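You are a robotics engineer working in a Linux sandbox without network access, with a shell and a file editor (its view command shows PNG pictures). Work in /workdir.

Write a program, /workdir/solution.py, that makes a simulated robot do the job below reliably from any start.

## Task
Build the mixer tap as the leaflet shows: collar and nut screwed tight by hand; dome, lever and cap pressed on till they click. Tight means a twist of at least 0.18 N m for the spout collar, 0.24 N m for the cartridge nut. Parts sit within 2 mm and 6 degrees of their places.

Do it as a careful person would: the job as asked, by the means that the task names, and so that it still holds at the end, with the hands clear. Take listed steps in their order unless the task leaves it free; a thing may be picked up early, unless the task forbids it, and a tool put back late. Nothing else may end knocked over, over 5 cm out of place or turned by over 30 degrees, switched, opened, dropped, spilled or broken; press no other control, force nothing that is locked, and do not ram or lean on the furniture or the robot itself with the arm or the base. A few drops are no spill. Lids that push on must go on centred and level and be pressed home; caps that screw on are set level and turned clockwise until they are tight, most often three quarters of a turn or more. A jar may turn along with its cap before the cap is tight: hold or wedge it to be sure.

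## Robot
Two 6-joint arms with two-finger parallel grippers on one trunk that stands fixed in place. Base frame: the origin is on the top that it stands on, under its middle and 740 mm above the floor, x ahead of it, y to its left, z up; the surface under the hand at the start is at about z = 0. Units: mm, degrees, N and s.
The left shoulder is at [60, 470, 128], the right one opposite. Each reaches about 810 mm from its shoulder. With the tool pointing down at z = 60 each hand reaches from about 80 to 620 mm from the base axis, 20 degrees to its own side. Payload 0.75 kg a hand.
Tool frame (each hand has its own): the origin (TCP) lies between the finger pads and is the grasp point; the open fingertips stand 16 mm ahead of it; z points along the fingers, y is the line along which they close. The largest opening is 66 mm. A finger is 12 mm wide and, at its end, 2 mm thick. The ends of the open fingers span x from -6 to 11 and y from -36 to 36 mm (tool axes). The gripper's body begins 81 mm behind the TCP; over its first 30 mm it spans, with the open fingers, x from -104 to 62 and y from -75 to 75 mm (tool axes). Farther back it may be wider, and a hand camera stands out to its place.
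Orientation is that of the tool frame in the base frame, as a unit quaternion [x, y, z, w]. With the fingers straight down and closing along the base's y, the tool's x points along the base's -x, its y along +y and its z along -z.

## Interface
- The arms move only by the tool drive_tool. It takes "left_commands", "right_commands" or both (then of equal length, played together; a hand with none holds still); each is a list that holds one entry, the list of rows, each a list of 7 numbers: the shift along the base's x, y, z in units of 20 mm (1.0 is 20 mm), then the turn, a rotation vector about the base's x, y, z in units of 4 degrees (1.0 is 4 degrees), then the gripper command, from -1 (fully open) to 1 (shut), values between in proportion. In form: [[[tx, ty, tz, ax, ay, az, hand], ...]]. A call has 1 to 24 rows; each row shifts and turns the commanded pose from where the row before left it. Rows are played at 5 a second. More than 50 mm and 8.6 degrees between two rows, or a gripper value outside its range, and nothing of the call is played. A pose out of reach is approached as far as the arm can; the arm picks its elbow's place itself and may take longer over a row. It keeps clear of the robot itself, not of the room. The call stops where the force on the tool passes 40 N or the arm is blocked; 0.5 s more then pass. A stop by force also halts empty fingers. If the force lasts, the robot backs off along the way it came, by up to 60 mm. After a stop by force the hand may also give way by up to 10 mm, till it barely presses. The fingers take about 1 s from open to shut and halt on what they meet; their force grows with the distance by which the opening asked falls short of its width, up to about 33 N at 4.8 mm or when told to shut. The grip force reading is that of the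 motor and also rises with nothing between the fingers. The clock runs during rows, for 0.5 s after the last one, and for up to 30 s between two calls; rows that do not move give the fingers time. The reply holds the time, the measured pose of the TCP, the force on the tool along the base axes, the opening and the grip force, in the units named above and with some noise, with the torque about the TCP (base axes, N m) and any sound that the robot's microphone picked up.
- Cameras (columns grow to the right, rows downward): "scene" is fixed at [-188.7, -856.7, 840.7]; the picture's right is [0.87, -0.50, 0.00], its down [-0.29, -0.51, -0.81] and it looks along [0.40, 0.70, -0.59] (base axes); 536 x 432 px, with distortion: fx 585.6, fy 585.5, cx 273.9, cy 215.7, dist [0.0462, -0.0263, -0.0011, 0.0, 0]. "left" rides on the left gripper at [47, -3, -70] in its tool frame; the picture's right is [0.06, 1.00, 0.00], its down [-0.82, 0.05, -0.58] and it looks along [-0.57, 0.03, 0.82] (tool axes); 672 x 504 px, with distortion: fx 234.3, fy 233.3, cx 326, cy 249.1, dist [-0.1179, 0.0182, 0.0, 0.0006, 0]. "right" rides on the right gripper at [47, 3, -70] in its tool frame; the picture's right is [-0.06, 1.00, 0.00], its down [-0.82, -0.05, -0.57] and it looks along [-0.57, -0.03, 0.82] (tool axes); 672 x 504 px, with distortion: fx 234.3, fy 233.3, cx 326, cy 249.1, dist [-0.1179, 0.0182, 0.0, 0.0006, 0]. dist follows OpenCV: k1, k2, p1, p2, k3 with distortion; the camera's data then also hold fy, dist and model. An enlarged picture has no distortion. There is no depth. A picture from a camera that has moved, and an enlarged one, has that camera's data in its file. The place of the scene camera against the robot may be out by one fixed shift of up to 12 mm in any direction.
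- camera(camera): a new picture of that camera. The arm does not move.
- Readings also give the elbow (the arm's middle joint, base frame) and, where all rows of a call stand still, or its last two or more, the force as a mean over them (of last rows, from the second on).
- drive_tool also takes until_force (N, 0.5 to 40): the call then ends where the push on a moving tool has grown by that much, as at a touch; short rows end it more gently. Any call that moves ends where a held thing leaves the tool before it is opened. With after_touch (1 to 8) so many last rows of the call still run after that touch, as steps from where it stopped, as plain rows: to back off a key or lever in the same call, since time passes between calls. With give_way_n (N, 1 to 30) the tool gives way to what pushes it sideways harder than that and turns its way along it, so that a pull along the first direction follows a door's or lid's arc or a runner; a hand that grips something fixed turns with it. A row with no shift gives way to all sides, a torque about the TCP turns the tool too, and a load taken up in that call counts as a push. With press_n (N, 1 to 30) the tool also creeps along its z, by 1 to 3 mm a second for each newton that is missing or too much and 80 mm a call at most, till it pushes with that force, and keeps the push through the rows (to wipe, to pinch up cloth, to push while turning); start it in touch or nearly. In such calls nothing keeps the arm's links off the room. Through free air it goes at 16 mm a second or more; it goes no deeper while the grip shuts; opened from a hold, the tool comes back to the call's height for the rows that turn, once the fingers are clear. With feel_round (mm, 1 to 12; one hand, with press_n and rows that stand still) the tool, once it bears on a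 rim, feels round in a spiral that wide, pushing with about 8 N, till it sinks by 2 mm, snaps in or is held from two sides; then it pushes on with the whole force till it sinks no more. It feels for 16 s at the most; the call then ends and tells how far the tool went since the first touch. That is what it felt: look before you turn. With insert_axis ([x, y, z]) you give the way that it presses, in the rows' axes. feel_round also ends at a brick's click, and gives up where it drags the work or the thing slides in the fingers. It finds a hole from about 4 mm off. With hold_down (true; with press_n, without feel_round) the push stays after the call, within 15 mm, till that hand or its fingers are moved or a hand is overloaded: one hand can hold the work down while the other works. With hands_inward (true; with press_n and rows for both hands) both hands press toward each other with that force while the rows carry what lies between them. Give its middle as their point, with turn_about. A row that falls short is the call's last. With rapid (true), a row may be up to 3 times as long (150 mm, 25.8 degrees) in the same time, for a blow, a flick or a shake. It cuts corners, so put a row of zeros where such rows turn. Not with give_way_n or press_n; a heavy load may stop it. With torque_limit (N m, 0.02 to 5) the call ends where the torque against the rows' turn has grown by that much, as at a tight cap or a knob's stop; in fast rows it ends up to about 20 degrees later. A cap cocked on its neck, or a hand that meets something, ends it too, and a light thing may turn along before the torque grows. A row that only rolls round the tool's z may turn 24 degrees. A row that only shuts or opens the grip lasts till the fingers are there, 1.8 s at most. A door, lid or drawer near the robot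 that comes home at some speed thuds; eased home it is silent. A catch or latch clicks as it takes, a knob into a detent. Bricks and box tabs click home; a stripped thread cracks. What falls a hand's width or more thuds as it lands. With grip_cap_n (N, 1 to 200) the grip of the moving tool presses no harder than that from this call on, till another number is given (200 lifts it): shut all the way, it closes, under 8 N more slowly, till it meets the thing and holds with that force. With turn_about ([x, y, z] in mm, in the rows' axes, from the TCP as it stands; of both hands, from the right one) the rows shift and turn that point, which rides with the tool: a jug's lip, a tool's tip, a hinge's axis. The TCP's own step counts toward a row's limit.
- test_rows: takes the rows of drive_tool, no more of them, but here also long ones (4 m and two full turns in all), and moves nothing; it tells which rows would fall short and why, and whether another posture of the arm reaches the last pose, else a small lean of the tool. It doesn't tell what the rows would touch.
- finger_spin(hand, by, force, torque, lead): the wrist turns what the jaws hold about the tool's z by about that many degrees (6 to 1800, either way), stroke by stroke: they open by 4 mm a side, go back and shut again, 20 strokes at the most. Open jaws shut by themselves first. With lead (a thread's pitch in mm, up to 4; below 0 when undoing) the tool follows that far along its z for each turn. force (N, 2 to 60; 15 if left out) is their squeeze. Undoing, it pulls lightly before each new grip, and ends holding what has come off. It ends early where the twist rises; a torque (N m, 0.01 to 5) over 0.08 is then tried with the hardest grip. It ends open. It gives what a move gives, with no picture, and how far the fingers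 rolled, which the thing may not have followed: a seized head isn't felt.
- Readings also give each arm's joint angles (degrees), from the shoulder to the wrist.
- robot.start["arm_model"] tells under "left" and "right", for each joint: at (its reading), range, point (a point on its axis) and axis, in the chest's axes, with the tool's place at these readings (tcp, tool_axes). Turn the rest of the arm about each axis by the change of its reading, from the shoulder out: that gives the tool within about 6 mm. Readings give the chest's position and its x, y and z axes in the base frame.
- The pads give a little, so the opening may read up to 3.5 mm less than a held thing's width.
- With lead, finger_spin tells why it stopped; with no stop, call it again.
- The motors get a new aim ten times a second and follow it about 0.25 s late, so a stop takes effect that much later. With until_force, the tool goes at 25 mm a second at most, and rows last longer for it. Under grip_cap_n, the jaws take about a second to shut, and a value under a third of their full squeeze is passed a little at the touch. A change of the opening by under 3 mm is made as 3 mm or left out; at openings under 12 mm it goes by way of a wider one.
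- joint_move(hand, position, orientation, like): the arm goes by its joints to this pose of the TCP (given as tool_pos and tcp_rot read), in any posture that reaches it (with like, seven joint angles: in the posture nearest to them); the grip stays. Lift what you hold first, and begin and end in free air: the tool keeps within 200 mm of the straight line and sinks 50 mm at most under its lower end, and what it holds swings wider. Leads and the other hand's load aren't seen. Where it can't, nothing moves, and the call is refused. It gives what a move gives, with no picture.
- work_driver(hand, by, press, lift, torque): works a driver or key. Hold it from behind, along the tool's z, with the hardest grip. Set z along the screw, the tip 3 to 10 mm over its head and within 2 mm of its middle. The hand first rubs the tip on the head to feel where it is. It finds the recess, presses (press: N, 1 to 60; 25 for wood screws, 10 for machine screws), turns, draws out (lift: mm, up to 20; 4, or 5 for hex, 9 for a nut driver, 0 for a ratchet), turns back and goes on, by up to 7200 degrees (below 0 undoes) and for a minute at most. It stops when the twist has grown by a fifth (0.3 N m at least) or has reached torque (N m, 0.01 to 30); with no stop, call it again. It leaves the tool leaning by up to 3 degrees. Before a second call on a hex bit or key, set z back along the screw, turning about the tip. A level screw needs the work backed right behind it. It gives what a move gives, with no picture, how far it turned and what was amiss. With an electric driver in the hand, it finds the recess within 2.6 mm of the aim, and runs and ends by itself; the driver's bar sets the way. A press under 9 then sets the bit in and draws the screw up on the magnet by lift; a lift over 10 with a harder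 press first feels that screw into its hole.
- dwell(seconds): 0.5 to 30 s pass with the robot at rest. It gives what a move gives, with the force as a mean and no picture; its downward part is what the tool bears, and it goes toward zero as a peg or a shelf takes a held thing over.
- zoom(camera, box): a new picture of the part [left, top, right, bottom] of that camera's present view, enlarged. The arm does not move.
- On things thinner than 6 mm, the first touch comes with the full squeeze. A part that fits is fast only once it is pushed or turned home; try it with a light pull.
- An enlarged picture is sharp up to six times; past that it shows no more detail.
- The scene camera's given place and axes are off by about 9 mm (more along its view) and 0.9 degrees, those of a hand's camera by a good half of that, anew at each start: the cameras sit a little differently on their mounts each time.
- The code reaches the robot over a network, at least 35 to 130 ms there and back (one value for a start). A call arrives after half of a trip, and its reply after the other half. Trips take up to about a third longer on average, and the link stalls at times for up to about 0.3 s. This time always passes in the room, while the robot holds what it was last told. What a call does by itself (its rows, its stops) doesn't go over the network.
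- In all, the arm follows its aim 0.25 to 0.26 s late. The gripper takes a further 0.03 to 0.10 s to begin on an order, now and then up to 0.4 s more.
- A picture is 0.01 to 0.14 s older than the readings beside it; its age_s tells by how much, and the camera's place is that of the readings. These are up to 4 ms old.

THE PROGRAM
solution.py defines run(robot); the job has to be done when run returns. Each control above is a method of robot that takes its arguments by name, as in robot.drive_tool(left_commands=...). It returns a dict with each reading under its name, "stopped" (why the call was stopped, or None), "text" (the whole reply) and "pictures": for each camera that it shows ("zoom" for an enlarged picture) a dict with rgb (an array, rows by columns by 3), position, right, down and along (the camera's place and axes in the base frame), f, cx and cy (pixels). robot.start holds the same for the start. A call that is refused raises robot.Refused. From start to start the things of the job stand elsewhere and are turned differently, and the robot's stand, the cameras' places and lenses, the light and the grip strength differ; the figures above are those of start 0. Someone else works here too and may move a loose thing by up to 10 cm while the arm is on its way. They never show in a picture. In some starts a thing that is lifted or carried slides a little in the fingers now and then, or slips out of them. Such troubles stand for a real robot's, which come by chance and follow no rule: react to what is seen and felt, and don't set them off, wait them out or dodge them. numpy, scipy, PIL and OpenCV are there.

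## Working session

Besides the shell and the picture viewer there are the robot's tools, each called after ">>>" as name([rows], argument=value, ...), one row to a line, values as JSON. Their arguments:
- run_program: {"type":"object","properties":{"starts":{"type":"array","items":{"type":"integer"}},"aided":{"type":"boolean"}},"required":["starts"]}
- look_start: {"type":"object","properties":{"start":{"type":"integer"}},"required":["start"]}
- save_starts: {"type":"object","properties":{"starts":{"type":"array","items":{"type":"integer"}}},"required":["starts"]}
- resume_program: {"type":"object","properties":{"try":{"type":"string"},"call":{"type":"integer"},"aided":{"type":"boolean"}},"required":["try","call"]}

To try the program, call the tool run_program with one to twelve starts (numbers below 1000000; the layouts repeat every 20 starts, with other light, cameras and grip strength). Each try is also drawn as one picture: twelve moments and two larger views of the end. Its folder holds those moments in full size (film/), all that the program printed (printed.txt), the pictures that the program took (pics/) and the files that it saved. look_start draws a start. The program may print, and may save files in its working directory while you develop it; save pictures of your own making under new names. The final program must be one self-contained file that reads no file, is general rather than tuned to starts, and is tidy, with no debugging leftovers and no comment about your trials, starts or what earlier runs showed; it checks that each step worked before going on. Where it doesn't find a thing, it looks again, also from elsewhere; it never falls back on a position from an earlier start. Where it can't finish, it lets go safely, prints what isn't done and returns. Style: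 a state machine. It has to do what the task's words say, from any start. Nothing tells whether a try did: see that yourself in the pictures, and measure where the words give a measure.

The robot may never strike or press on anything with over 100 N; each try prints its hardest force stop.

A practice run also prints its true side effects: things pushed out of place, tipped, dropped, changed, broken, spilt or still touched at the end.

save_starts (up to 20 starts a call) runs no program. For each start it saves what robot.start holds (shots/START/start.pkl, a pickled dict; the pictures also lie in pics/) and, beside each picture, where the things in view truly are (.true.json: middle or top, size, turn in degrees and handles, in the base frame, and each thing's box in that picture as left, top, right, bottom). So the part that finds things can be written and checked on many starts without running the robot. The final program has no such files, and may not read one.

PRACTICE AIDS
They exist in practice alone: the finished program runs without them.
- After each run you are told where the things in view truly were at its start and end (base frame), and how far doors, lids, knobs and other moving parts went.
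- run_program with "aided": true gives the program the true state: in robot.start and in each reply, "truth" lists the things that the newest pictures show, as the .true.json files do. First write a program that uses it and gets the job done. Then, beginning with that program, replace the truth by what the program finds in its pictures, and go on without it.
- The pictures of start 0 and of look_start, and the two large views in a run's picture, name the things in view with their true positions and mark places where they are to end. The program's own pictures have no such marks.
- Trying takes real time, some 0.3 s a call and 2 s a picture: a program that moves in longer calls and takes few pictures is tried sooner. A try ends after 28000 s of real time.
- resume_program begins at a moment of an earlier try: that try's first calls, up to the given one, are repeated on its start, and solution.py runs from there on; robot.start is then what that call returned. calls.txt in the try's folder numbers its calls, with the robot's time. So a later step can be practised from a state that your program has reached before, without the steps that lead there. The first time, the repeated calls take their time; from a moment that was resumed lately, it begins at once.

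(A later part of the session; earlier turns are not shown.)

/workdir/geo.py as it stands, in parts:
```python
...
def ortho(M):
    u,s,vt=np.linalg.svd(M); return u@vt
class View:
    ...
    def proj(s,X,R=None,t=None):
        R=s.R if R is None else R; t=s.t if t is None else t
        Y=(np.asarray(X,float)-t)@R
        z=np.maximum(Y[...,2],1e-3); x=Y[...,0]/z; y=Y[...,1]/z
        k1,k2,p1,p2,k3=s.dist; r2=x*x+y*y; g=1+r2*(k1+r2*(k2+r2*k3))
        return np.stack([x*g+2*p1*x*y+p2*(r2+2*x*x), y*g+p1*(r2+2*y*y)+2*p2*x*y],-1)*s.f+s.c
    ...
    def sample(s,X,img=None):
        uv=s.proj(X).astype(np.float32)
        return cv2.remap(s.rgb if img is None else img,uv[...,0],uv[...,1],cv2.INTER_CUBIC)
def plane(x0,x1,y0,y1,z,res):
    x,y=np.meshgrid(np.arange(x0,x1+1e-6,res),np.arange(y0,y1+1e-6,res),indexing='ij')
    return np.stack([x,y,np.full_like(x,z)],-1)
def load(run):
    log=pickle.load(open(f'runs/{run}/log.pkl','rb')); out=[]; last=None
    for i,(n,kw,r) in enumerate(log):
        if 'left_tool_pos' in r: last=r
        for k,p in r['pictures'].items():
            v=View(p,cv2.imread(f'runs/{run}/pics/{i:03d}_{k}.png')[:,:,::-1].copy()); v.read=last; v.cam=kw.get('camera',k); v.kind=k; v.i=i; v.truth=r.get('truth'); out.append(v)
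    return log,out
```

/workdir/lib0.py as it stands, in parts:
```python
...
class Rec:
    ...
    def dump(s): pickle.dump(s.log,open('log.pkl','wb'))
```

View /workdir/v/a.png

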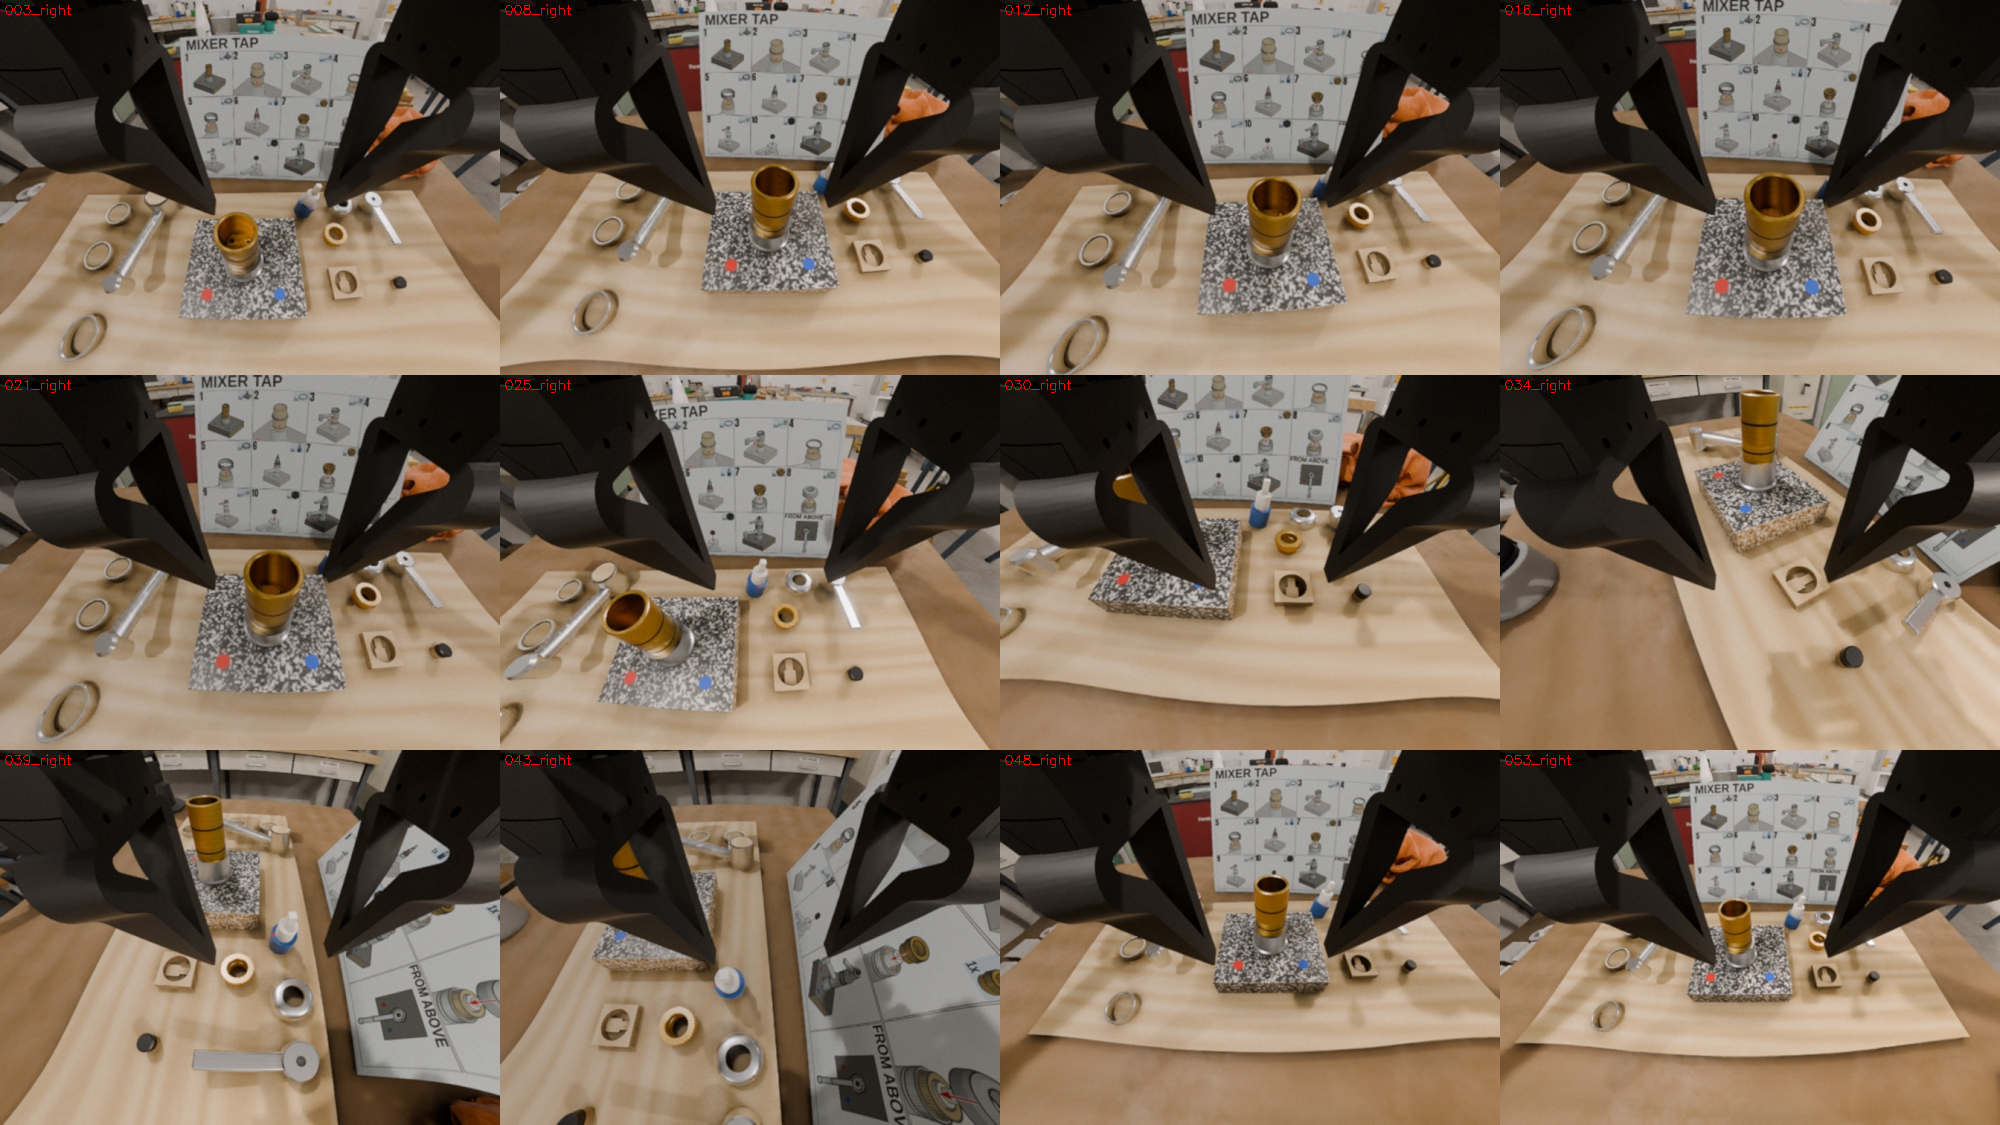

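```bash
cd /workdir; python3 - <<'EOF'
import re
s=open('geo.py').read()
s=s[:s.index('def load(run)')]+'''def load(run):
    log=pickle.load(open(f'runs/{run}/log.pkl','rb')); out=[]; last=None
    files={k:sorted(glob.glob(f'runs/{run}/pics/*_{k}.png')) for k in ('left','right','scene','zoom')}
    for i,(n,kw,r) in enumerate(log):
        if 'left_tool_pos' in r: last=r
        for k,p in r['pictures'].items():
            f=files[k].pop(0)
            v=View(p,cv2.imread(f)[:,:,::-1].copy()); v.read=last; v.cam=kw.get('camera',k); v.kind=k; v.i=i; v.file=f; v.truth=r.get('truth'); out.append(v)
    return log,out
'''
open('geo.py','w').write(s)
from geo import *
log,V=load('005_start0')
v=[v for v in V if v.i==3][0]
im=v.sample(plane(260,480,-135,105,42,0.25))
cv2.imwrite('v/a.png',im[:,:,::-1])
for h in ('left','right'):
  for k in log[0][2]['arm_model'][h]: print(h,k,log[0][2]['arm_model'][h][k]) if k in('range',) else 0
for n,kw,r in log[1:8]: print(n,r.get('right_joint angles'),r['text'][-300:] if 'short' in r['text'] or 'reach' in r['text'] else '')
EOF
```

```text
left range [[-175.0, 175.0], [-104.0, 70.0], [0.0, 0.0], [2.0, 178.0], [-175.0, 175.0], [-105.0, 126.0], [-175.0, 175.0]]
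right range [[-175.0, 175.0], [-104.0, 70.0], [0.0, 0.0], [2.0, 178.0], [-175.0, 175.0], [-105.0, 126.0], [-175.0, 175.0]]
drive_tool [51.6, 14.9, 0.0, 67.3, 0.2, 98.7, 51.4] 
drive_tool [54.4, 44.5, 0.0, 15.8, 0.1, 119.6, 54.3] 299.9]
right hand out of reach, approached as far as the arm can: row 5 (row 5: the arm is stretched; short by 19.0 mm and 0.0 degrees)
right joints allow a turn about the tool's z of: [120.0, -230.0]
chest position: [-0.0, -0.1, 128.2]
chest axes: [[1.0, 0.0, 0.0], [0.0, 1.0, 0.0], [0.0, 0.0, 1.0]]
camera None 
drive_tool [54.4, 44.6, 0.0, 15.8, 0.1, 119.7, 54.3] 300.0]
right hand out of reach, approached as far as the arm can: row 1 (row 1: the arm is stretched; short by 23.0 mm and 0.0 degrees)
right joints allow a turn about the tool's z of: [120.0, -230.0]
chest position: [-0.0, -0.1, 128.2]
chest axes: [[1.0, 0.0, 0.0], [0.0, 1.0, 0.0], [0.0, 0.0, 1.0]]
camera None 
drive_tool [59.6, 44.1, 0.0, 24.5, -0.2, 112.0, 59.4] 
camera None 
```

View /workdir/v/a.png

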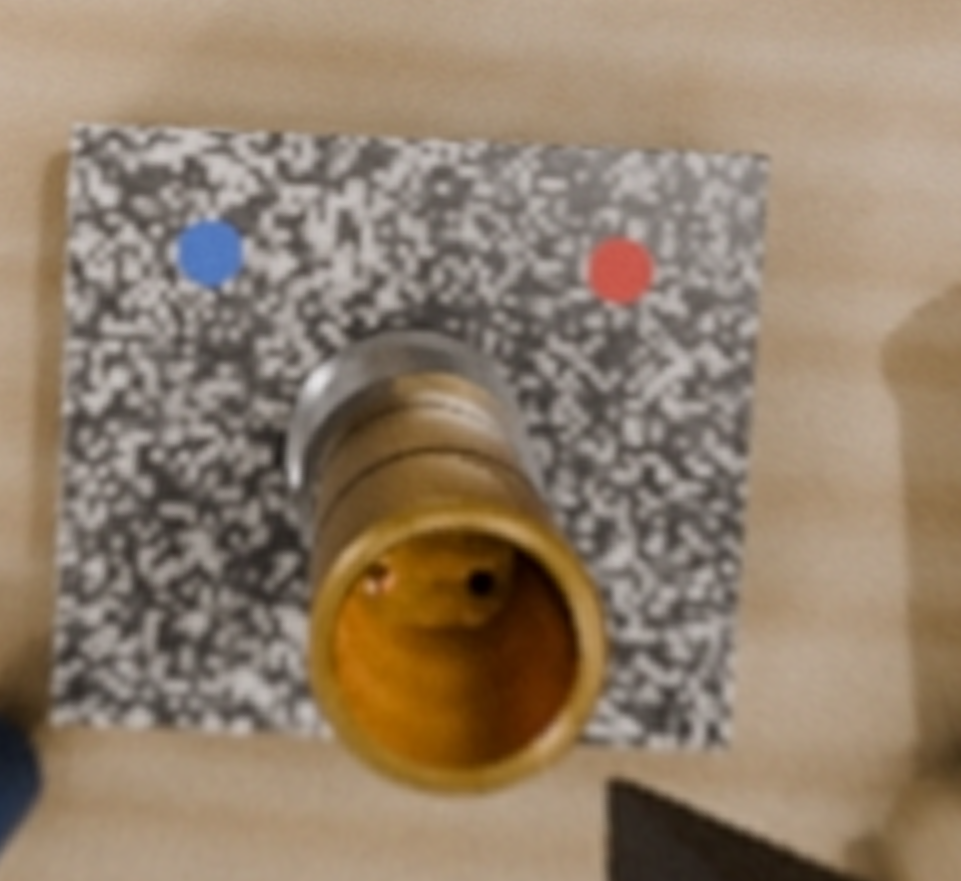

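```bash
cd /workdir; cat > cal.py <<'EOF'
from geo import *
ZG=42.; RES=0.75
def norm(g,s=6):
    g=g.astype(np.float32); g=g-cv2.GaussianBlur(g,(0,0),s); return g/np.sqrt(cv2.GaussianBlur(g*g,(0,0),s)+9)
def gray(v): return cv2.cvtColor(v.rgb,cv2.COLOR_RGB2GRAY).astype(np.float32)
def fitpose(v,X,uv,loss='soft_l1',prior=0):
    def res(p): return np.r_[(v.proj(X,Rot.from_rotvec(p[:3]/200).as_matrix()@v.R,v.t+p[3:])-uv).ravel(),p*prior]
    r=least_squares(res,np.zeros(6),loss=loss,f_scale=0.3)
    v.R=Rot.from_rotvec(r.x[:3]/200).as_matrix()@v.R; v.t=v.t+r.x[3:]
    return np.linalg.norm(r.fun[:-6].reshape(-1,2),axis=1)
def hidden(v,X,c):
    d=X-v.t; out=np.zeros(X.shape[:-1],bool)
    for z in np.arange(ZG,166,6):
        P=v.t+d*((z-v.t[2])/d[...,2])[...,None]
        out|=np.hypot(P[...,0]-c[0],P[...,1]-c[1])<(33 if z<50 else 29 if z<90 else 25)
    return out
def sub(m,i,j):
    f=lambda a,b,c:0.5*(a-c)/(a-2*b+c-1e-9)
    return i+f(m[i-1,j],m[i,j],m[i+1,j]), j+f(m[i,j-1],m[i,j],m[i,j+1])
class Map:
    def __init__(s,c):
        s.c=np.array(c,float); s.X=plane(c[0]-75,c[0]+75,c[1]-85,c[1]+85,ZG,RES); s.sum=np.zeros(s.X.shape[:2],np.float32); s.w=s.sum.copy()
    def add(s,v,w=None):
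        ok=~hidden(v,s.X,s.c); im=norm(v.sample(s.X,gray(v)))
        if s.w.max()>0:
            m=s.img(); cc=cv2.GaussianBlur(m*im,(0,0),8); known=cv2.GaussianBlur((s.w>0).astype(np.float32),(0,0),8)>0.9
            ok&=(cc>0.5)|(~known&(cv2.erode(v.sample(s.X,gray(v)),np.ones((1,1)))>0)&(cv2.GaussianBlur(im*im,(0,0),4)>0.6))
        s.sum+=im*ok; s.w+=ok
    def img(s): return s.sum/np.maximum(s.w,1e-3)
    def match(s,v,rad,h=12,step=12,thr=0.6):
        M=s.img(); P=plane(s.c[0]-75-rad*RES,s.c[0]+75+rad*RES,s.c[1]-85-rad*RES,s.c[1]+85+rad*RES+.5,ZG,RES)
        I=norm(v.sample(P,gray(v))); X=[];U=[]; ids=[]
        for i in range(h+2,M.shape[0]-h-2,step):
            for j in range(h+2,M.shape[1]-h-2,step):
                if (s.w[i-h:i+h+1,j-h:j+h+1]>0).mean()<0.98: continue
                m=cv2.matchTemplate(I[i-h:i+h+1+2*rad,j-h:j+h+1+2*rad],M[i-h:i+h+1,j-h:j+h+1],cv2.TM_CCOEFF_NORMED)
                a,b=np.unravel_index(m.argmax(),m.shape)
                if m[a,b]<thr or a in(0,2*rad) or b in(0,2*rad): continue
                a,b=sub(m,a,b); X.append(s.X[i,j]); U.append(s.X[i,j]+np.array([a-rad,b-rad,0])*RES); ids.append((i,j))
        X=np.array(X).reshape(-1,3);U=np.array(U).reshape(-1,3)
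        return X,U,ids
    def locate(s,v):
        X,U,_=s.match(v,70,h=14,step=20,thr=0.5)
        if len(X)<5: return 0
        A,inl=cv2.estimateAffine2D(X[:,:2].copy(),U[:,:2].copy(),ransacReprojThreshold=2.5)
        if inl is None or inl.sum()<5: return 0
        inl=inl.ravel()>0; fitpose(v,X[inl],v.proj(U[inl]),prior=0.01)
        for rad in (6,3,3):
            X,U,ids=s.match(v,rad)
            if len(X)<8: return 0
            uv=v.proj(U); e=fitpose(v,X,uv,prior=0.001)
        v.obs=(X,uv,ids); v.err=np.median(e)
        return len(X)
if __name__=='__main__':
    log,V=load('005_start0')
    v=[v for v in V if v.i==3][0]
    c=np.array([(72,122),(770,155),(731,749),(51,723)])
    U=np.c_[260+c[:,1]*.25,-135+c[:,0]*.25,[42]*4]; X=np.array([[295,-100,42],[295,70,42],[445,70,42],[445,-100,42.]])
    print(fitpose(v,X,v.proj(U),'linear'))
    m=Map([370,-15]); m.add(v)
    V=[v for v in V if v.kind!='scene']
    for it in range(2):
        good=[]
        for v in V:
            v.R,v.t=v.R0.copy(),v.t0.copy()
            n=m.locate(v)
            if it: print(v.i,v.cam,n,n and round(v.err,2),np.round(v.t-v.t0,1),np.round(Rot.from_matrix(v.R@v.R0.T).as_rotvec(degrees=True),2))
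            if n>40: good.append(v)
        if not it:
            for v in good: m.add(v)
    cv2.imwrite('v/a.png',cv2.resize(np.clip(m.img()*70+128,0,255),None,fx=3,fy=3))
    pickle.dump(m.__dict__,open('map0.pkl','wb'))
EOF
time python3 cal.py
```

```text
[0.07035915 0.18281381 0.39557212 0.31443651]
0 right 138 0.03 [-13.1   9.8  -8.4] [ 0.24 -3.49  3.66]
0 left 112 0.02 [ 1.6 -2.5 -9.8] [0.89 0.92 2.86]
3 right 155 0.02 [-14.3  12.3  -7.4] [ 0.66 -3.25  2.63]
5 right 155 0.02 [-14.3  12.4  -7.7] [ 0.62 -3.21  2.63]
7 right 162 0.02 [-15.1  12.   -7.9] [ 0.81 -3.29  3.01]
9 right 156 0.02 [-13.3  13.9  -7. ] [ 0.74 -3.41  2.85]
11 right 158 0.02 [-14.4  13.1  -7.6] [ 0.72 -3.26  2.85]
13 right 148 0.03 [-12.5  15.   -7.5] [ 0.63 -3.53  2.9 ]
15 right 154 0.02 [-14.4  12.5 -11.9] [ 0.25 -3.01  2.92]
17 right 157 0.02 [-14.6  12.4  -7.7] [ 0.68 -3.25  2.85]
19 right 155 0.02 [-14.2  13.3 -12.5] [ 0.22 -2.98  2.83]
21 right 125 0.06 [-15.3  10.8  -8.4] [-0.25 -3.48  3.96]
23 right 150 0.03 [-12.3  10.9  -8.2] [-0.25 -3.72  3.75]
25 right 130 0.03 [-12.5   9.1  -8.1] [-0.19 -3.36  4.3 ]
27 right 104 0.04 [-12.    8.4  -8.3] [ 0.52 -3.32  5.01]
29 right 87 0.04 [-12.7   3.2  -8.1] [ 0.3  -2.83  5.45]
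31 right 149 0.04 [-10.4  -0.6  -7.2] [-0.19 -2.5   5.04]
33 right 153 0.04 [-7.4 -3.9 -4.4] [-1.19 -2.55  4.48]
35 right 85 0.05 [-7.8 -3.  -3.8] [-1.68 -2.52  4.29]
37 right 35 0.05 [-8.1  0.1 -1.3] [-1.4  -2.63  3.02]
39 right 33 0.05 [-9.   0.1 -4.7] [-1.6  -2.14  3.06]
41 right 91 0.05 [-12.1  11.9  -7.5] [-0.57 -3.13  3.64]
43 right 163 0.04 [-15.4  10.7  -8.5] [ 1.09 -3.48  3.76]
45 right 141 0.06 [-17.3  11.   -7.7] [ 0.73 -2.76  5.35]
47 right 142 0.03 [-14.2  10.8  -9.7] [ 1.   -3.6   3.47]
49 right 160 0.02 [-14.9  11.9  -7.4] [ 0.89 -3.27  2.64]
52 left 144 0.02 [  1.4  -3.2 -12.1] [1.04 1.01 2.96]
54 left 144 0.02 [  1.2  -2.9 -11.4] [0.91 0.91 2.96]
56 left 145 0.02 [  1.2  -2.8 -11.4] [0.9  0.91 2.96]
58 left 143 0.02 [  1.5  -3.2 -11.1] [1.06 0.95 2.97]
60 left 144 0.02 [  1.5  -3.3 -11.1] [0.87 0.88 2.96]
62 left 145 0.02 [  1.7  -2.8 -11.5] [0.89 0.88 2.97]
64 left 144 0.02 [  1.2  -2.8 -11.7] [0.95 0.93 2.98]
66 left 144 0.02 [  1.1  -2.9 -11.8] [0.94 0.91 2.96]
68 left 144 0.02 [  1.1  -2.8 -11.8] [0.94 0.91 2.96]
70 left 131 0.03 [ 1.4 -3.3 -9.9] [-0.38  0.7   2.72]
72 left 144 0.03 [  2.7  -3.3 -11. ] [0.91 0.89 2.99]
74 left 144 0.03 [  2.3  -3.3 -10.8] [0.87 0.91 2.96]
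76 left 144 0.03 [  2.3  -3.3 -10.8] [0.88 0.91 2.96]
78 left 144 0.03 [  2.3  -3.3 -10.8] [0.88 0.91 2.96]
80 left 144 0.03 [  2.4  -3.3 -10.8] [0.88 0.91 2.96]
82 left 144 0.03 [  2.4  -3.3 -10.8] [0.88 0.9  2.96]
84 left 144 0.03 [  2.3  -3.3 -10.9] [0.88 0.9  2.96]
86 left 148 0.03 [ -0.9  -1.8 -10.9] [1.14 1.06 2.91]
88 left 148 0.03 [-1.2 -1.5 -9.7] [0.94 0.86 2.94]
90 left 93 0.02 [  2.5  -2.8 -10.3] [0.76 1.26 2.8 ]
92 left 129 0.04 [  2.3  -2.9 -10.7] [0.87 1.08 2.89]
94 left 129 0.04 [  2.3  -2.9 -10.8] [0.87 1.08 2.88]
96 left 144 0.03 [  2.2  -3.  -10.9] [0.89 1.   2.93]
98 left 147 0.03 [  0.9  -1.8 -11.5] [0.91 0.89 2.92][ WARN:0@36.300] global loadsave.cpp:1063 imwrite_ Unsupported depth image for selected encoder is fallbacked to CV_8U.

real	0m36.649s
user	0m34.379s
sys	0m2.940s
```

```bash
cd /workdir; cat > kin.py <<'EOF'
from geo import *
J=[0,1,3,4,5,6]
def TR(R,t):
    T=np.eye(4); T[:3,:3]=R; T[:3,3]=t; return T
class Kin:
    def __init__(s,start,h):
        m=start['arm_model'][h]; c=np.array(start['chest position'])
        s.q0=np.array(m['at'])[J]; s.p=np.array(m['point'])[J]+c; s.a=np.array(m['axis'])[J]; s.a/=np.linalg.norm(s.a,axis=1)[:,None]
        s.T0=TR(ortho(np.array(m['tool_axes']).T),np.array(m['tcp'])+c); s.range=np.array(m['range'])[J]
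    def fk(s,q,full=False):
        T=np.eye(4); P=[];A=[]
        for i in range(6):
            P.append(T[:3,:3]@s.p[i]+T[:3,3]); A.append(T[:3,:3]@s.a[i])
            R=Rot.from_rotvec(s.a[i]*np.radians(q[i]-s.q0[i])).as_matrix(); T=T@TR(R,s.p[i]-R@s.p[i])
        T=T@s.T0
        return (T,np.array(P),np.array(A)) if full else T
def readT(r,h): return TR(Rot.from_quat(r[h+'_tcp_rot']).as_matrix(),r[h+'_tool_pos'])
def diff(A,B): return np.r_[A[:3,3]-B[:3,3],Rot.from_matrix(A[:3,:3]@B[:3,:3].T).as_rotvec(degrees=True)]
if __name__=='__main__':
    np.set_printoptions(precision=2,suppress=True,linewidth=150)
    for run in ('005_start1','005_start3'):
        log,V=load(run)
        for h in ('left','right'):
            k=Kin(log[0][2],h)
            D=np.array([diff(k.fk(np.array(r[h+'_joint angles'])[J]),readT(r,h)) for n,kw,r in log if h+'_tool_pos' in r])
            print(run,h,D.mean(0),D.std(0),abs(D).max(0))
            M=np.array([(np.linalg.inv(readT(v.read,h))@TR(v.R0,v.t0))[:3].ravel() for v in V if v.cam==h]); print(M.mean(0),M.std(0)*10)
    import pickle
    for s in range(20):
        d=pickle.load(open(f'shots/{s}/start.pkl','rb')); 
        o=[]
        for h in ('left','right'):
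            v=View(d[h] if h in d else d['pictures'][h]); M=np.linalg.inv(readT(d,h))@TR(v.R0,v.t0); o+=[M[:3,3],M[:3,2],round(v.f[0])]
        print(s,d['chest position'],d['arm_model']['left']['point'][1],*o)
EOF
python3 kin.py
```

```text
005_start1 left [-0.1  -0.16 -0.13  0.   -0.   -0.  ] [0.24 0.18 0.22 0.05 0.06 0.06] [0.78 0.51 0.74 0.15 0.16 0.13]
[  0.06  -0.82  -0.57  47.65   1.     0.05   0.03  -3.09   0.    -0.58   0.82 -68.53] [0.01 0.01 0.01 3.85 0.   0.01 0.01 2.51 0.01 0.01 0.01 3.59]
005_start1 right [-0.16 -0.09  0.06  0.01 -0.03 -0.01] [0.24 0.21 0.22 0.05 0.05 0.06] [0.6  0.64 0.48 0.14 0.13 0.15]
[ -0.06  -0.82  -0.57  47.62   1.    -0.05  -0.03   2.59   0.    -0.58   0.82 -69.87] [0.01 0.01 0.01 2.11 0.   0.02 0.02 2.95 0.03 0.01 0.01 7.32]
005_start3 left [-0.08 -0.03 -0.09  0.02  0.    0.02] [0.2  0.21 0.31 0.06 0.07 0.06] [0.47 0.55 0.86 0.2  0.17 0.14]
[  0.06  -0.82  -0.57  47.47   1.     0.05   0.03  -3.15  -0.    -0.58   0.82 -68.51] [0.01 0.01 0.02 3.53 0.   0.01 0.02 2.4  0.02 0.02 0.01 7.14]
005_start3 right [-0.02  0.11 -0.02 -0.03 -0.04  0.03] [0.22 0.18 0.25 0.06 0.06 0.05] [0.49 0.48 0.68 0.12 0.15 0.1 ]
[ -0.06  -0.82  -0.57  47.39   1.    -0.05  -0.04   2.59   0.    -0.58   0.82 -69.87] [0.01 0.01 0.01 2.01 0.   0.01 0.01 2.28 0.01 0.01 0.01 3.48]
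0 [-0.0, -0.1, 128.2] [60.0, 470.0, 0.0] [ 47.07  -2.85 -69.07] [-0.57  0.03  0.82] 234 [ 46.69   2.88 -69.87] [-0.57 -0.04  0.82] 234
1 [-0.1, -0.1, 128.0] [60.0, 470.0, 0.0] [ 47.93  -3.4  -68.25] [-0.58  0.03  0.82] 234 [ 47.25   2.41 -69.86] [-0.57 -0.04  0.82] 234
2 [-0.0, -0.2, 128.1] [60.0, 470.0, 0.0] [ 47.34  -2.35 -69.15] [-0.57  0.03  0.82] 234 [ 47.05   3.45 -69.87] [-0.57 -0.04  0.82] 234
3 [-0.0, -0.0, 127.9] [60.0, 470.0, 0.0] [ 47.43  -3.46 -68.67] [-0.57  0.03  0.82] 234 [ 47.45   2.49 -69.95] [-0.57 -0.04  0.82] 234
4 [0.2, -0.1, 128.0] [60.0, 470.0, 0.0] [ 47.22  -3.74 -68.57] [-0.57  0.03  0.82] 234 [ 46.95   2.77 -69.88] [-0.57 -0.03  0.82] 234
5 [0.1, 0.1, 127.8] [60.0, 470.0, 0.0] [ 47.33  -2.42 -68.66] [-0.57  0.03  0.82] 234 [ 47.68   3.24 -69.97] [-0.57 -0.04  0.82] 234
6 [-0.1, 0.2, 128.0] [60.0, 470.0, 0.0] [ 46.74  -2.55 -69.16] [-0.57  0.04  0.82] 234 [ 46.74   2.98 -70.06] [-0.57 -0.03  0.82] 234
7 [0.2, -0.0, 127.9] [60.0, 470.0, 0.0] [ 46.88  -3.3  -68.87] [-0.57  0.03  0.82] 234 [ 47.18   2.74 -69.87] [-0.57 -0.03  0.82] 234
8 [0.2, -0.1, 128.0] [60.0, 470.0, 0.0] [ 47.23  -3.25 -69.07] [-0.57  0.04  0.82] 234 [ 47.39   2.65 -69.77] [-0.57 -0.03  0.82] 234
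9 [-0.1, -0.2, 128.0] [60.0, 470.0, 0.0] [ 47.16  -3.56 -68.38] [-0.57  0.04  0.82] 234 [ 46.85   2.35 -69.76] [-0.57 -0.03  0.82] 234
10 [0.1, -0.0, 128.2] [60.0, 470.0, 0.0] [ 47.64  -2.77 -68.94] [-0.57  0.03  0.82] 234 [ 47.45   2.89 -69.95] [-0.57 -0.04  0.82] 234
11 [-0.0, -0.1, 128.0] [60.0, 470.0, 0.0] [ 47.64  -3.2  -68.96] [-0.57  0.03  0.82] 234 [ 47.89   2.51 -69.77] [-0.57 -0.04  0.82] 234
12 [-0.0, -0.0, 127.9] [60.0, 470.0, 0.0] [ 47.58  -2.9  -68.96] [-0.57  0.03  0.82] 234 [ 47.65   3.15 -69.76] [-0.57 -0.04  0.82] 234
13 [0.0, -0.0, 128.1] [60.0, 470.0, 0.0] [ 47.91  -2.84 -68.45] [-0.57  0.03  0.82] 234 [ 47.64   2.7  -69.86] [-0.58 -0.03  0.82] 234
14 [0.1, -0.1, 127.9] [60.0, 470.0, 0.0] [ 46.97  -2.91 -68.98] [-0.57  0.03  0.82] 234 [ 47.05   3.05 -69.97] [-0.57 -0.03  0.82] 234
15 [0.0, 0.2, 127.9] [60.0, 470.0, 0.0] [ 47.58  -3.13 -69.15] [-0.58  0.03  0.82] 234 [ 47.28   2.7  -70.07] [-0.57 -0.04  0.82] 234
16 [-0.0, -0.1, 128.1] [60.0, 470.0, 0.0] [ 47.23  -2.46 -68.56] [-0.57  0.04  0.82] 234 [ 47.44   3.29 -69.66] [-0.57 -0.03  0.82] 234
17 [0.1, 0.0, 128.1] [60.0, 470.0, 0.0] [ 46.66  -2.94 -68.77] [-0.57  0.04  0.82] 234 [ 46.85   3.05 -69.87] [-0.58 -0.03  0.82] 234
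18 [0.0, 0.1, 128.0] [60.0, 470.0, 0.0] [ 46.73  -2.88 -68.56] [-0.57  0.04  0.82] 234 [ 44.93   2.95 -67.29] [-0.57 -0.04  0.82] 234
19 [0.1, -0.1, 128.1] [60.0, 470.0, 0.0] [ 45.5   -3.27 -65.88] [-0.57  0.04  0.82] 234 [ 47.58   2.44 -69.86] [-0.57 -0.03  0.82] 234
```

```bash
cd /workdir; cat > lib1.py <<'EOF'
import numpy as np, cv2, pickle
from scipy.spatial.transform import Rotation as Rot
class Rec:
    def __init__(s,robot):
        s._r=robot; s.start=robot.start; s.Refused=robot.Refused; s.log=[('start',{},s._lite(robot.start))]; s.notes=[]
    def _lite(s,r):
        r=dict(r); r['pictures']={k:{a:b for a,b in p.items() if a!='rgb'} for k,p in r.get('pictures',{}).items()}; return r
    def __getattr__(s,n):
        def f(**kw):
            r=getattr(s._r,n)(**kw); s.log.append((n,kw,s._lite(r))); return r
        return f
    def dump(s): pickle.dump(s.log,open('log.pkl','wb')); pickle.dump(s.notes,open('notes.pkl','wb'))
def run(robot):
    robot=Rec(robot)
    try: main(robot)
    finally: robot.dump()
DOWN=Rot.from_quat([0,1,0,0])
def ori(yaw=0,tilt=0): return Rot.from_euler('z',yaw,degrees=True)*Rot.from_euler('y',-tilt,degrees=True)*DOWN
class Arm:
    def __init__(s,robot,h):
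        s.r=robot; s.h=h; s.last=robot.start; s.g=-1; s.p,s.R=s.pose(); s.sh=np.array([60,470 if h=='left' else -470,128])
    def pose(s): return np.array(s.last[s.h+'_tool_pos']),Rot.from_quat(s.last[s.h+'_tcp_rot'])
    def radial(s,P): return np.degrees(np.arctan2(P[1]-s.sh[1],P[0]-s.sh[0]))
    def path(s,pts,**kw):
        rows=[]
        for P,R in pts:
            rows.append(list((P-s.p)/20)+list((R*s.R.inv()).as_rotvec(degrees=True)/4)+[s.g]); s.p,s.R=np.array(P,float),R
        for i in range(0,len(rows),24):
            s.last=s.r.drive_tool(**{s.h+'_commands':[rows[i:i+24]]},**kw)
            if s.last['stopped']: print(s.last['stopped']); s.p,s.R=s.pose(); break
            if 'out of reach' in s.last['text']: print('reach',s.p)
        p,R=s.pose(); s.r.notes.append((len(s.r.log)-1,s.h,s.p.copy(),s.R.as_matrix()))
        return np.r_[p-s.p,(R*s.R.inv()).as_rotvec(degrees=True)]
    def go(s,P,R=None,step=25,**kw):
        if R is None: R=s.R
        d=np.array(P)-s.p; w=(R*s.R.inv()).as_rotvec()
        n=int(max(1,np.ceil(np.linalg.norm(d)/step),np.ceil(np.linalg.norm(w)/0.14)))
        return s.path([(s.p+d*i/n,Rot.from_rotvec(w*i/n)*s.R) for i in range(1,n+1)],**kw)
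EOF
cat lib1.py > solution.py; cat >> solution.py <<'EOF'
def main(robot):
    L,R=Arm(robot,'left'),Arm(robot,'right')
    by=[t for t in robot.start['truth'] if t['name']=='tap body'][0]['centre'][1]
    L.go([300,330,220]);
    P=np.array([370,by,230.]); a=R
    a.go([330,by-120,230],ori(a.radial(P),30)); a.go(P)
    for ax in range(3):
        for d in [1]*12+[-1]*24+[1]*12:
            p=a.p.copy(); p[ax]+=d; a.go(p)
    for i in range(3): a.last=robot.dwell(seconds=2)
    rng=np.random.default_rng(0)
    for a,o,sg in ((R,L,-1),(L,R,1)):
        o.go([o.p[0]-50,o.p[1]-sg*100,240]); o.go([300,-sg*330,220],ori())
        a.go([300,by+sg*150,230],ori(-sg*50,30))
        for i in range(30):
            while True:
                P=np.array([rng.uniform(230,480),by+sg*rng.uniform(-10,230),rng.uniform(130,270)])
                aim=np.degrees(np.arctan2(by-P[1],370-P[0])) if np.hypot(by-P[1],370-P[0])>60 else a.radial(P)
                yaw=aim+rng.uniform(-35,35); tilt=rng.uniform(0,45) 
                Q=ori(yaw,tilt)*Rot.from_euler('x',rng.uniform(-12,12),degrees=True)
                w=P-200*Q.as_matrix()[:,2]
                if abs(yaw-a.radial(P))<70 and 300<np.linalg.norm(w-a.sh)<585 and (P[2]>205 or np.hypot(by-P[1],370-P[0])>110): break
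            m=(P+a.p)/2
            if min(P[2],a.p[2])<205: m[2]=210; a.go(m,Rot.from_rotvec((Q*a.R.inv()).as_rotvec()/2)*a.R)
            a.go(P,Q); robot.camera(camera=a.h)
EOF
```

```text
(no output)
```

>>> run_program(starts=[0,3], aided=true)

```text
start 0: the program ran to its end; ended at 273 s after 308 calls; force stops 0; side effects: none; picture: runs/006_start0/film.png
truly, at the start (base frame, mm): slide ring middle [470.0, 255.0, 27.0], turned 180.0 degrees; tap spout middle [416.0, 155.0, 52.0], turned -90.0 degrees; slide ring middle [380.0, 255.0, 27.0], turned 180.0 degrees; tap cartridge middle [479.0, -133.0, 54.0], turned 5.0 degrees; spout collar middle [261.0, 224.0, 19.0], turned 115.0 degrees; cartridge nut middle [420.0, -175.0, 23.0], turned -90.0 degrees; dome cover middle [488.0, -208.0, 22.0], turned -101.0 degrees; tap lever middle [447.0, -275.0, 32.0], turned -90.0 degrees; lever cap middle [330.0, -265.0, 26.0], turned -90.0 degrees; tap body middle [370.0, -15.0, 87.0], turned -90.0 degrees; tap parts board middle [370.0, -15.0, 31.0], turned -90.0 degrees; mixer tap leaflet middle [672.0, -90.0, 133.0], turned -93.0 degrees
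truly, at the end (base frame, mm): slide ring middle [470.0, 255.0, 27.0], turned 180.0 degrees; tap spout middle [416.0, 155.0, 52.0], turned -90.0 degrees; slide ring middle [380.0, 255.0, 27.0], turned 180.0 degrees; tap cartridge middle [479.0, -133.0, 54.0], turned 5.0 degrees; spout collar middle [261.0, 224.0, 19.0], turned 115.0 degrees; cartridge nut middle [420.0, -175.0, 23.0], turned -90.0 degrees; dome cover middle [488.0, -208.0, 22.0], turned -101.0 degrees; tap lever middle [447.0, -275.0, 32.0], turned -90.0 degrees; lever cap middle [330.0, -265.0, 26.0], turned -90.0 degrees; tap body middle [370.0, -15.0, 87.0], turned -90.0 degrees; tap parts board middle [370.0, -15.0, 31.0], turned -90.0 degrees; orange t-shirt middle [672.0, -434.0, 44.0], its own corners (two of the hem, then the upper outer ends) [[680.0, -527.0, 3.0], [654.0, -423.0, 2.0], [801.0, -514.0, 12.0], [613.0, -502.0, 1.0]], the middle of its top edge [704.0, -323.0, 5.0], 12% lying open

start 3: the program ran to its end; ended at 281 s after 309 calls; force stops 0; side effects: none; picture: runs/006_start3/film.png
truly, at the start (base frame, mm): slide ring middle [470.0, 205.0, 27.0], turned 180.0 degrees; tap spout middle [416.0, 105.0, 52.0], turned -90.0 degrees; slide ring middle [380.0, 205.0, 27.0], turned 180.0 degrees; tap cartridge middle [516.0, -16.0, 54.0], turned 54.0 degrees; spout collar middle [260.0, 177.0, 19.0], turned -70.0 degrees; cartridge nut middle [420.0, -225.0, 23.0], turned -90.0 degrees; dome cover middle [535.0, -211.0, 21.0], turned 164.0 degrees; tap lever middle [447.0, -325.0, 32.0], turned -90.0 degrees; lever cap middle [330.0, -315.0, 26.0], turned -90.0 degrees; tap body middle [370.0, -65.0, 87.0], turned -90.0 degrees; tap parts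 board middle [370.0, -65.0, 31.0], turned -90.0 degrees; mixer tap leaflet middle [680.0, -92.0, 133.0], turned -91.0 degrees
truly, at the end (base frame, mm): slide ring middle [470.0, 205.0, 27.0], turned 180.0 degrees; tap spout middle [416.0, 105.0, 52.0], turned -90.0 degrees; slide ring middle [380.0, 205.0, 27.0], turned 180.0 degrees; tap cartridge middle [516.0, -16.0, 54.0], turned 54.0 degrees; spout collar middle [260.0, 177.0, 19.0], turned -70.0 degrees; cartridge nut middle [420.0, -225.0, 23.0], turned -90.0 degrees; dome cover middle [535.0, -211.0, 21.0], turned 164.0 degrees; tap lever middle [447.0, -325.0, 32.0], turned -90.0 degrees; lever cap middle [330.0, -315.0, 26.0], turned -90.0 degrees; tap body middle [370.0, -65.0, 87.0], turned -90.0 degrees; tap parts board middle [370.0, -65.0, 31.0], turned -90.0 degrees; orange t-shirt middle [672.0, -484.0, 44.0], its own corners (two of the hem, then the upper outer ends) [[680.0, -577.0, 3.0], [654.0, -473.0, 2.0], [801.0, -564.0, 12.0], [613.0, -552.0, 1.0]], the middle of its top edge [704.0, -373.0, 5.0], 12% lying open
```

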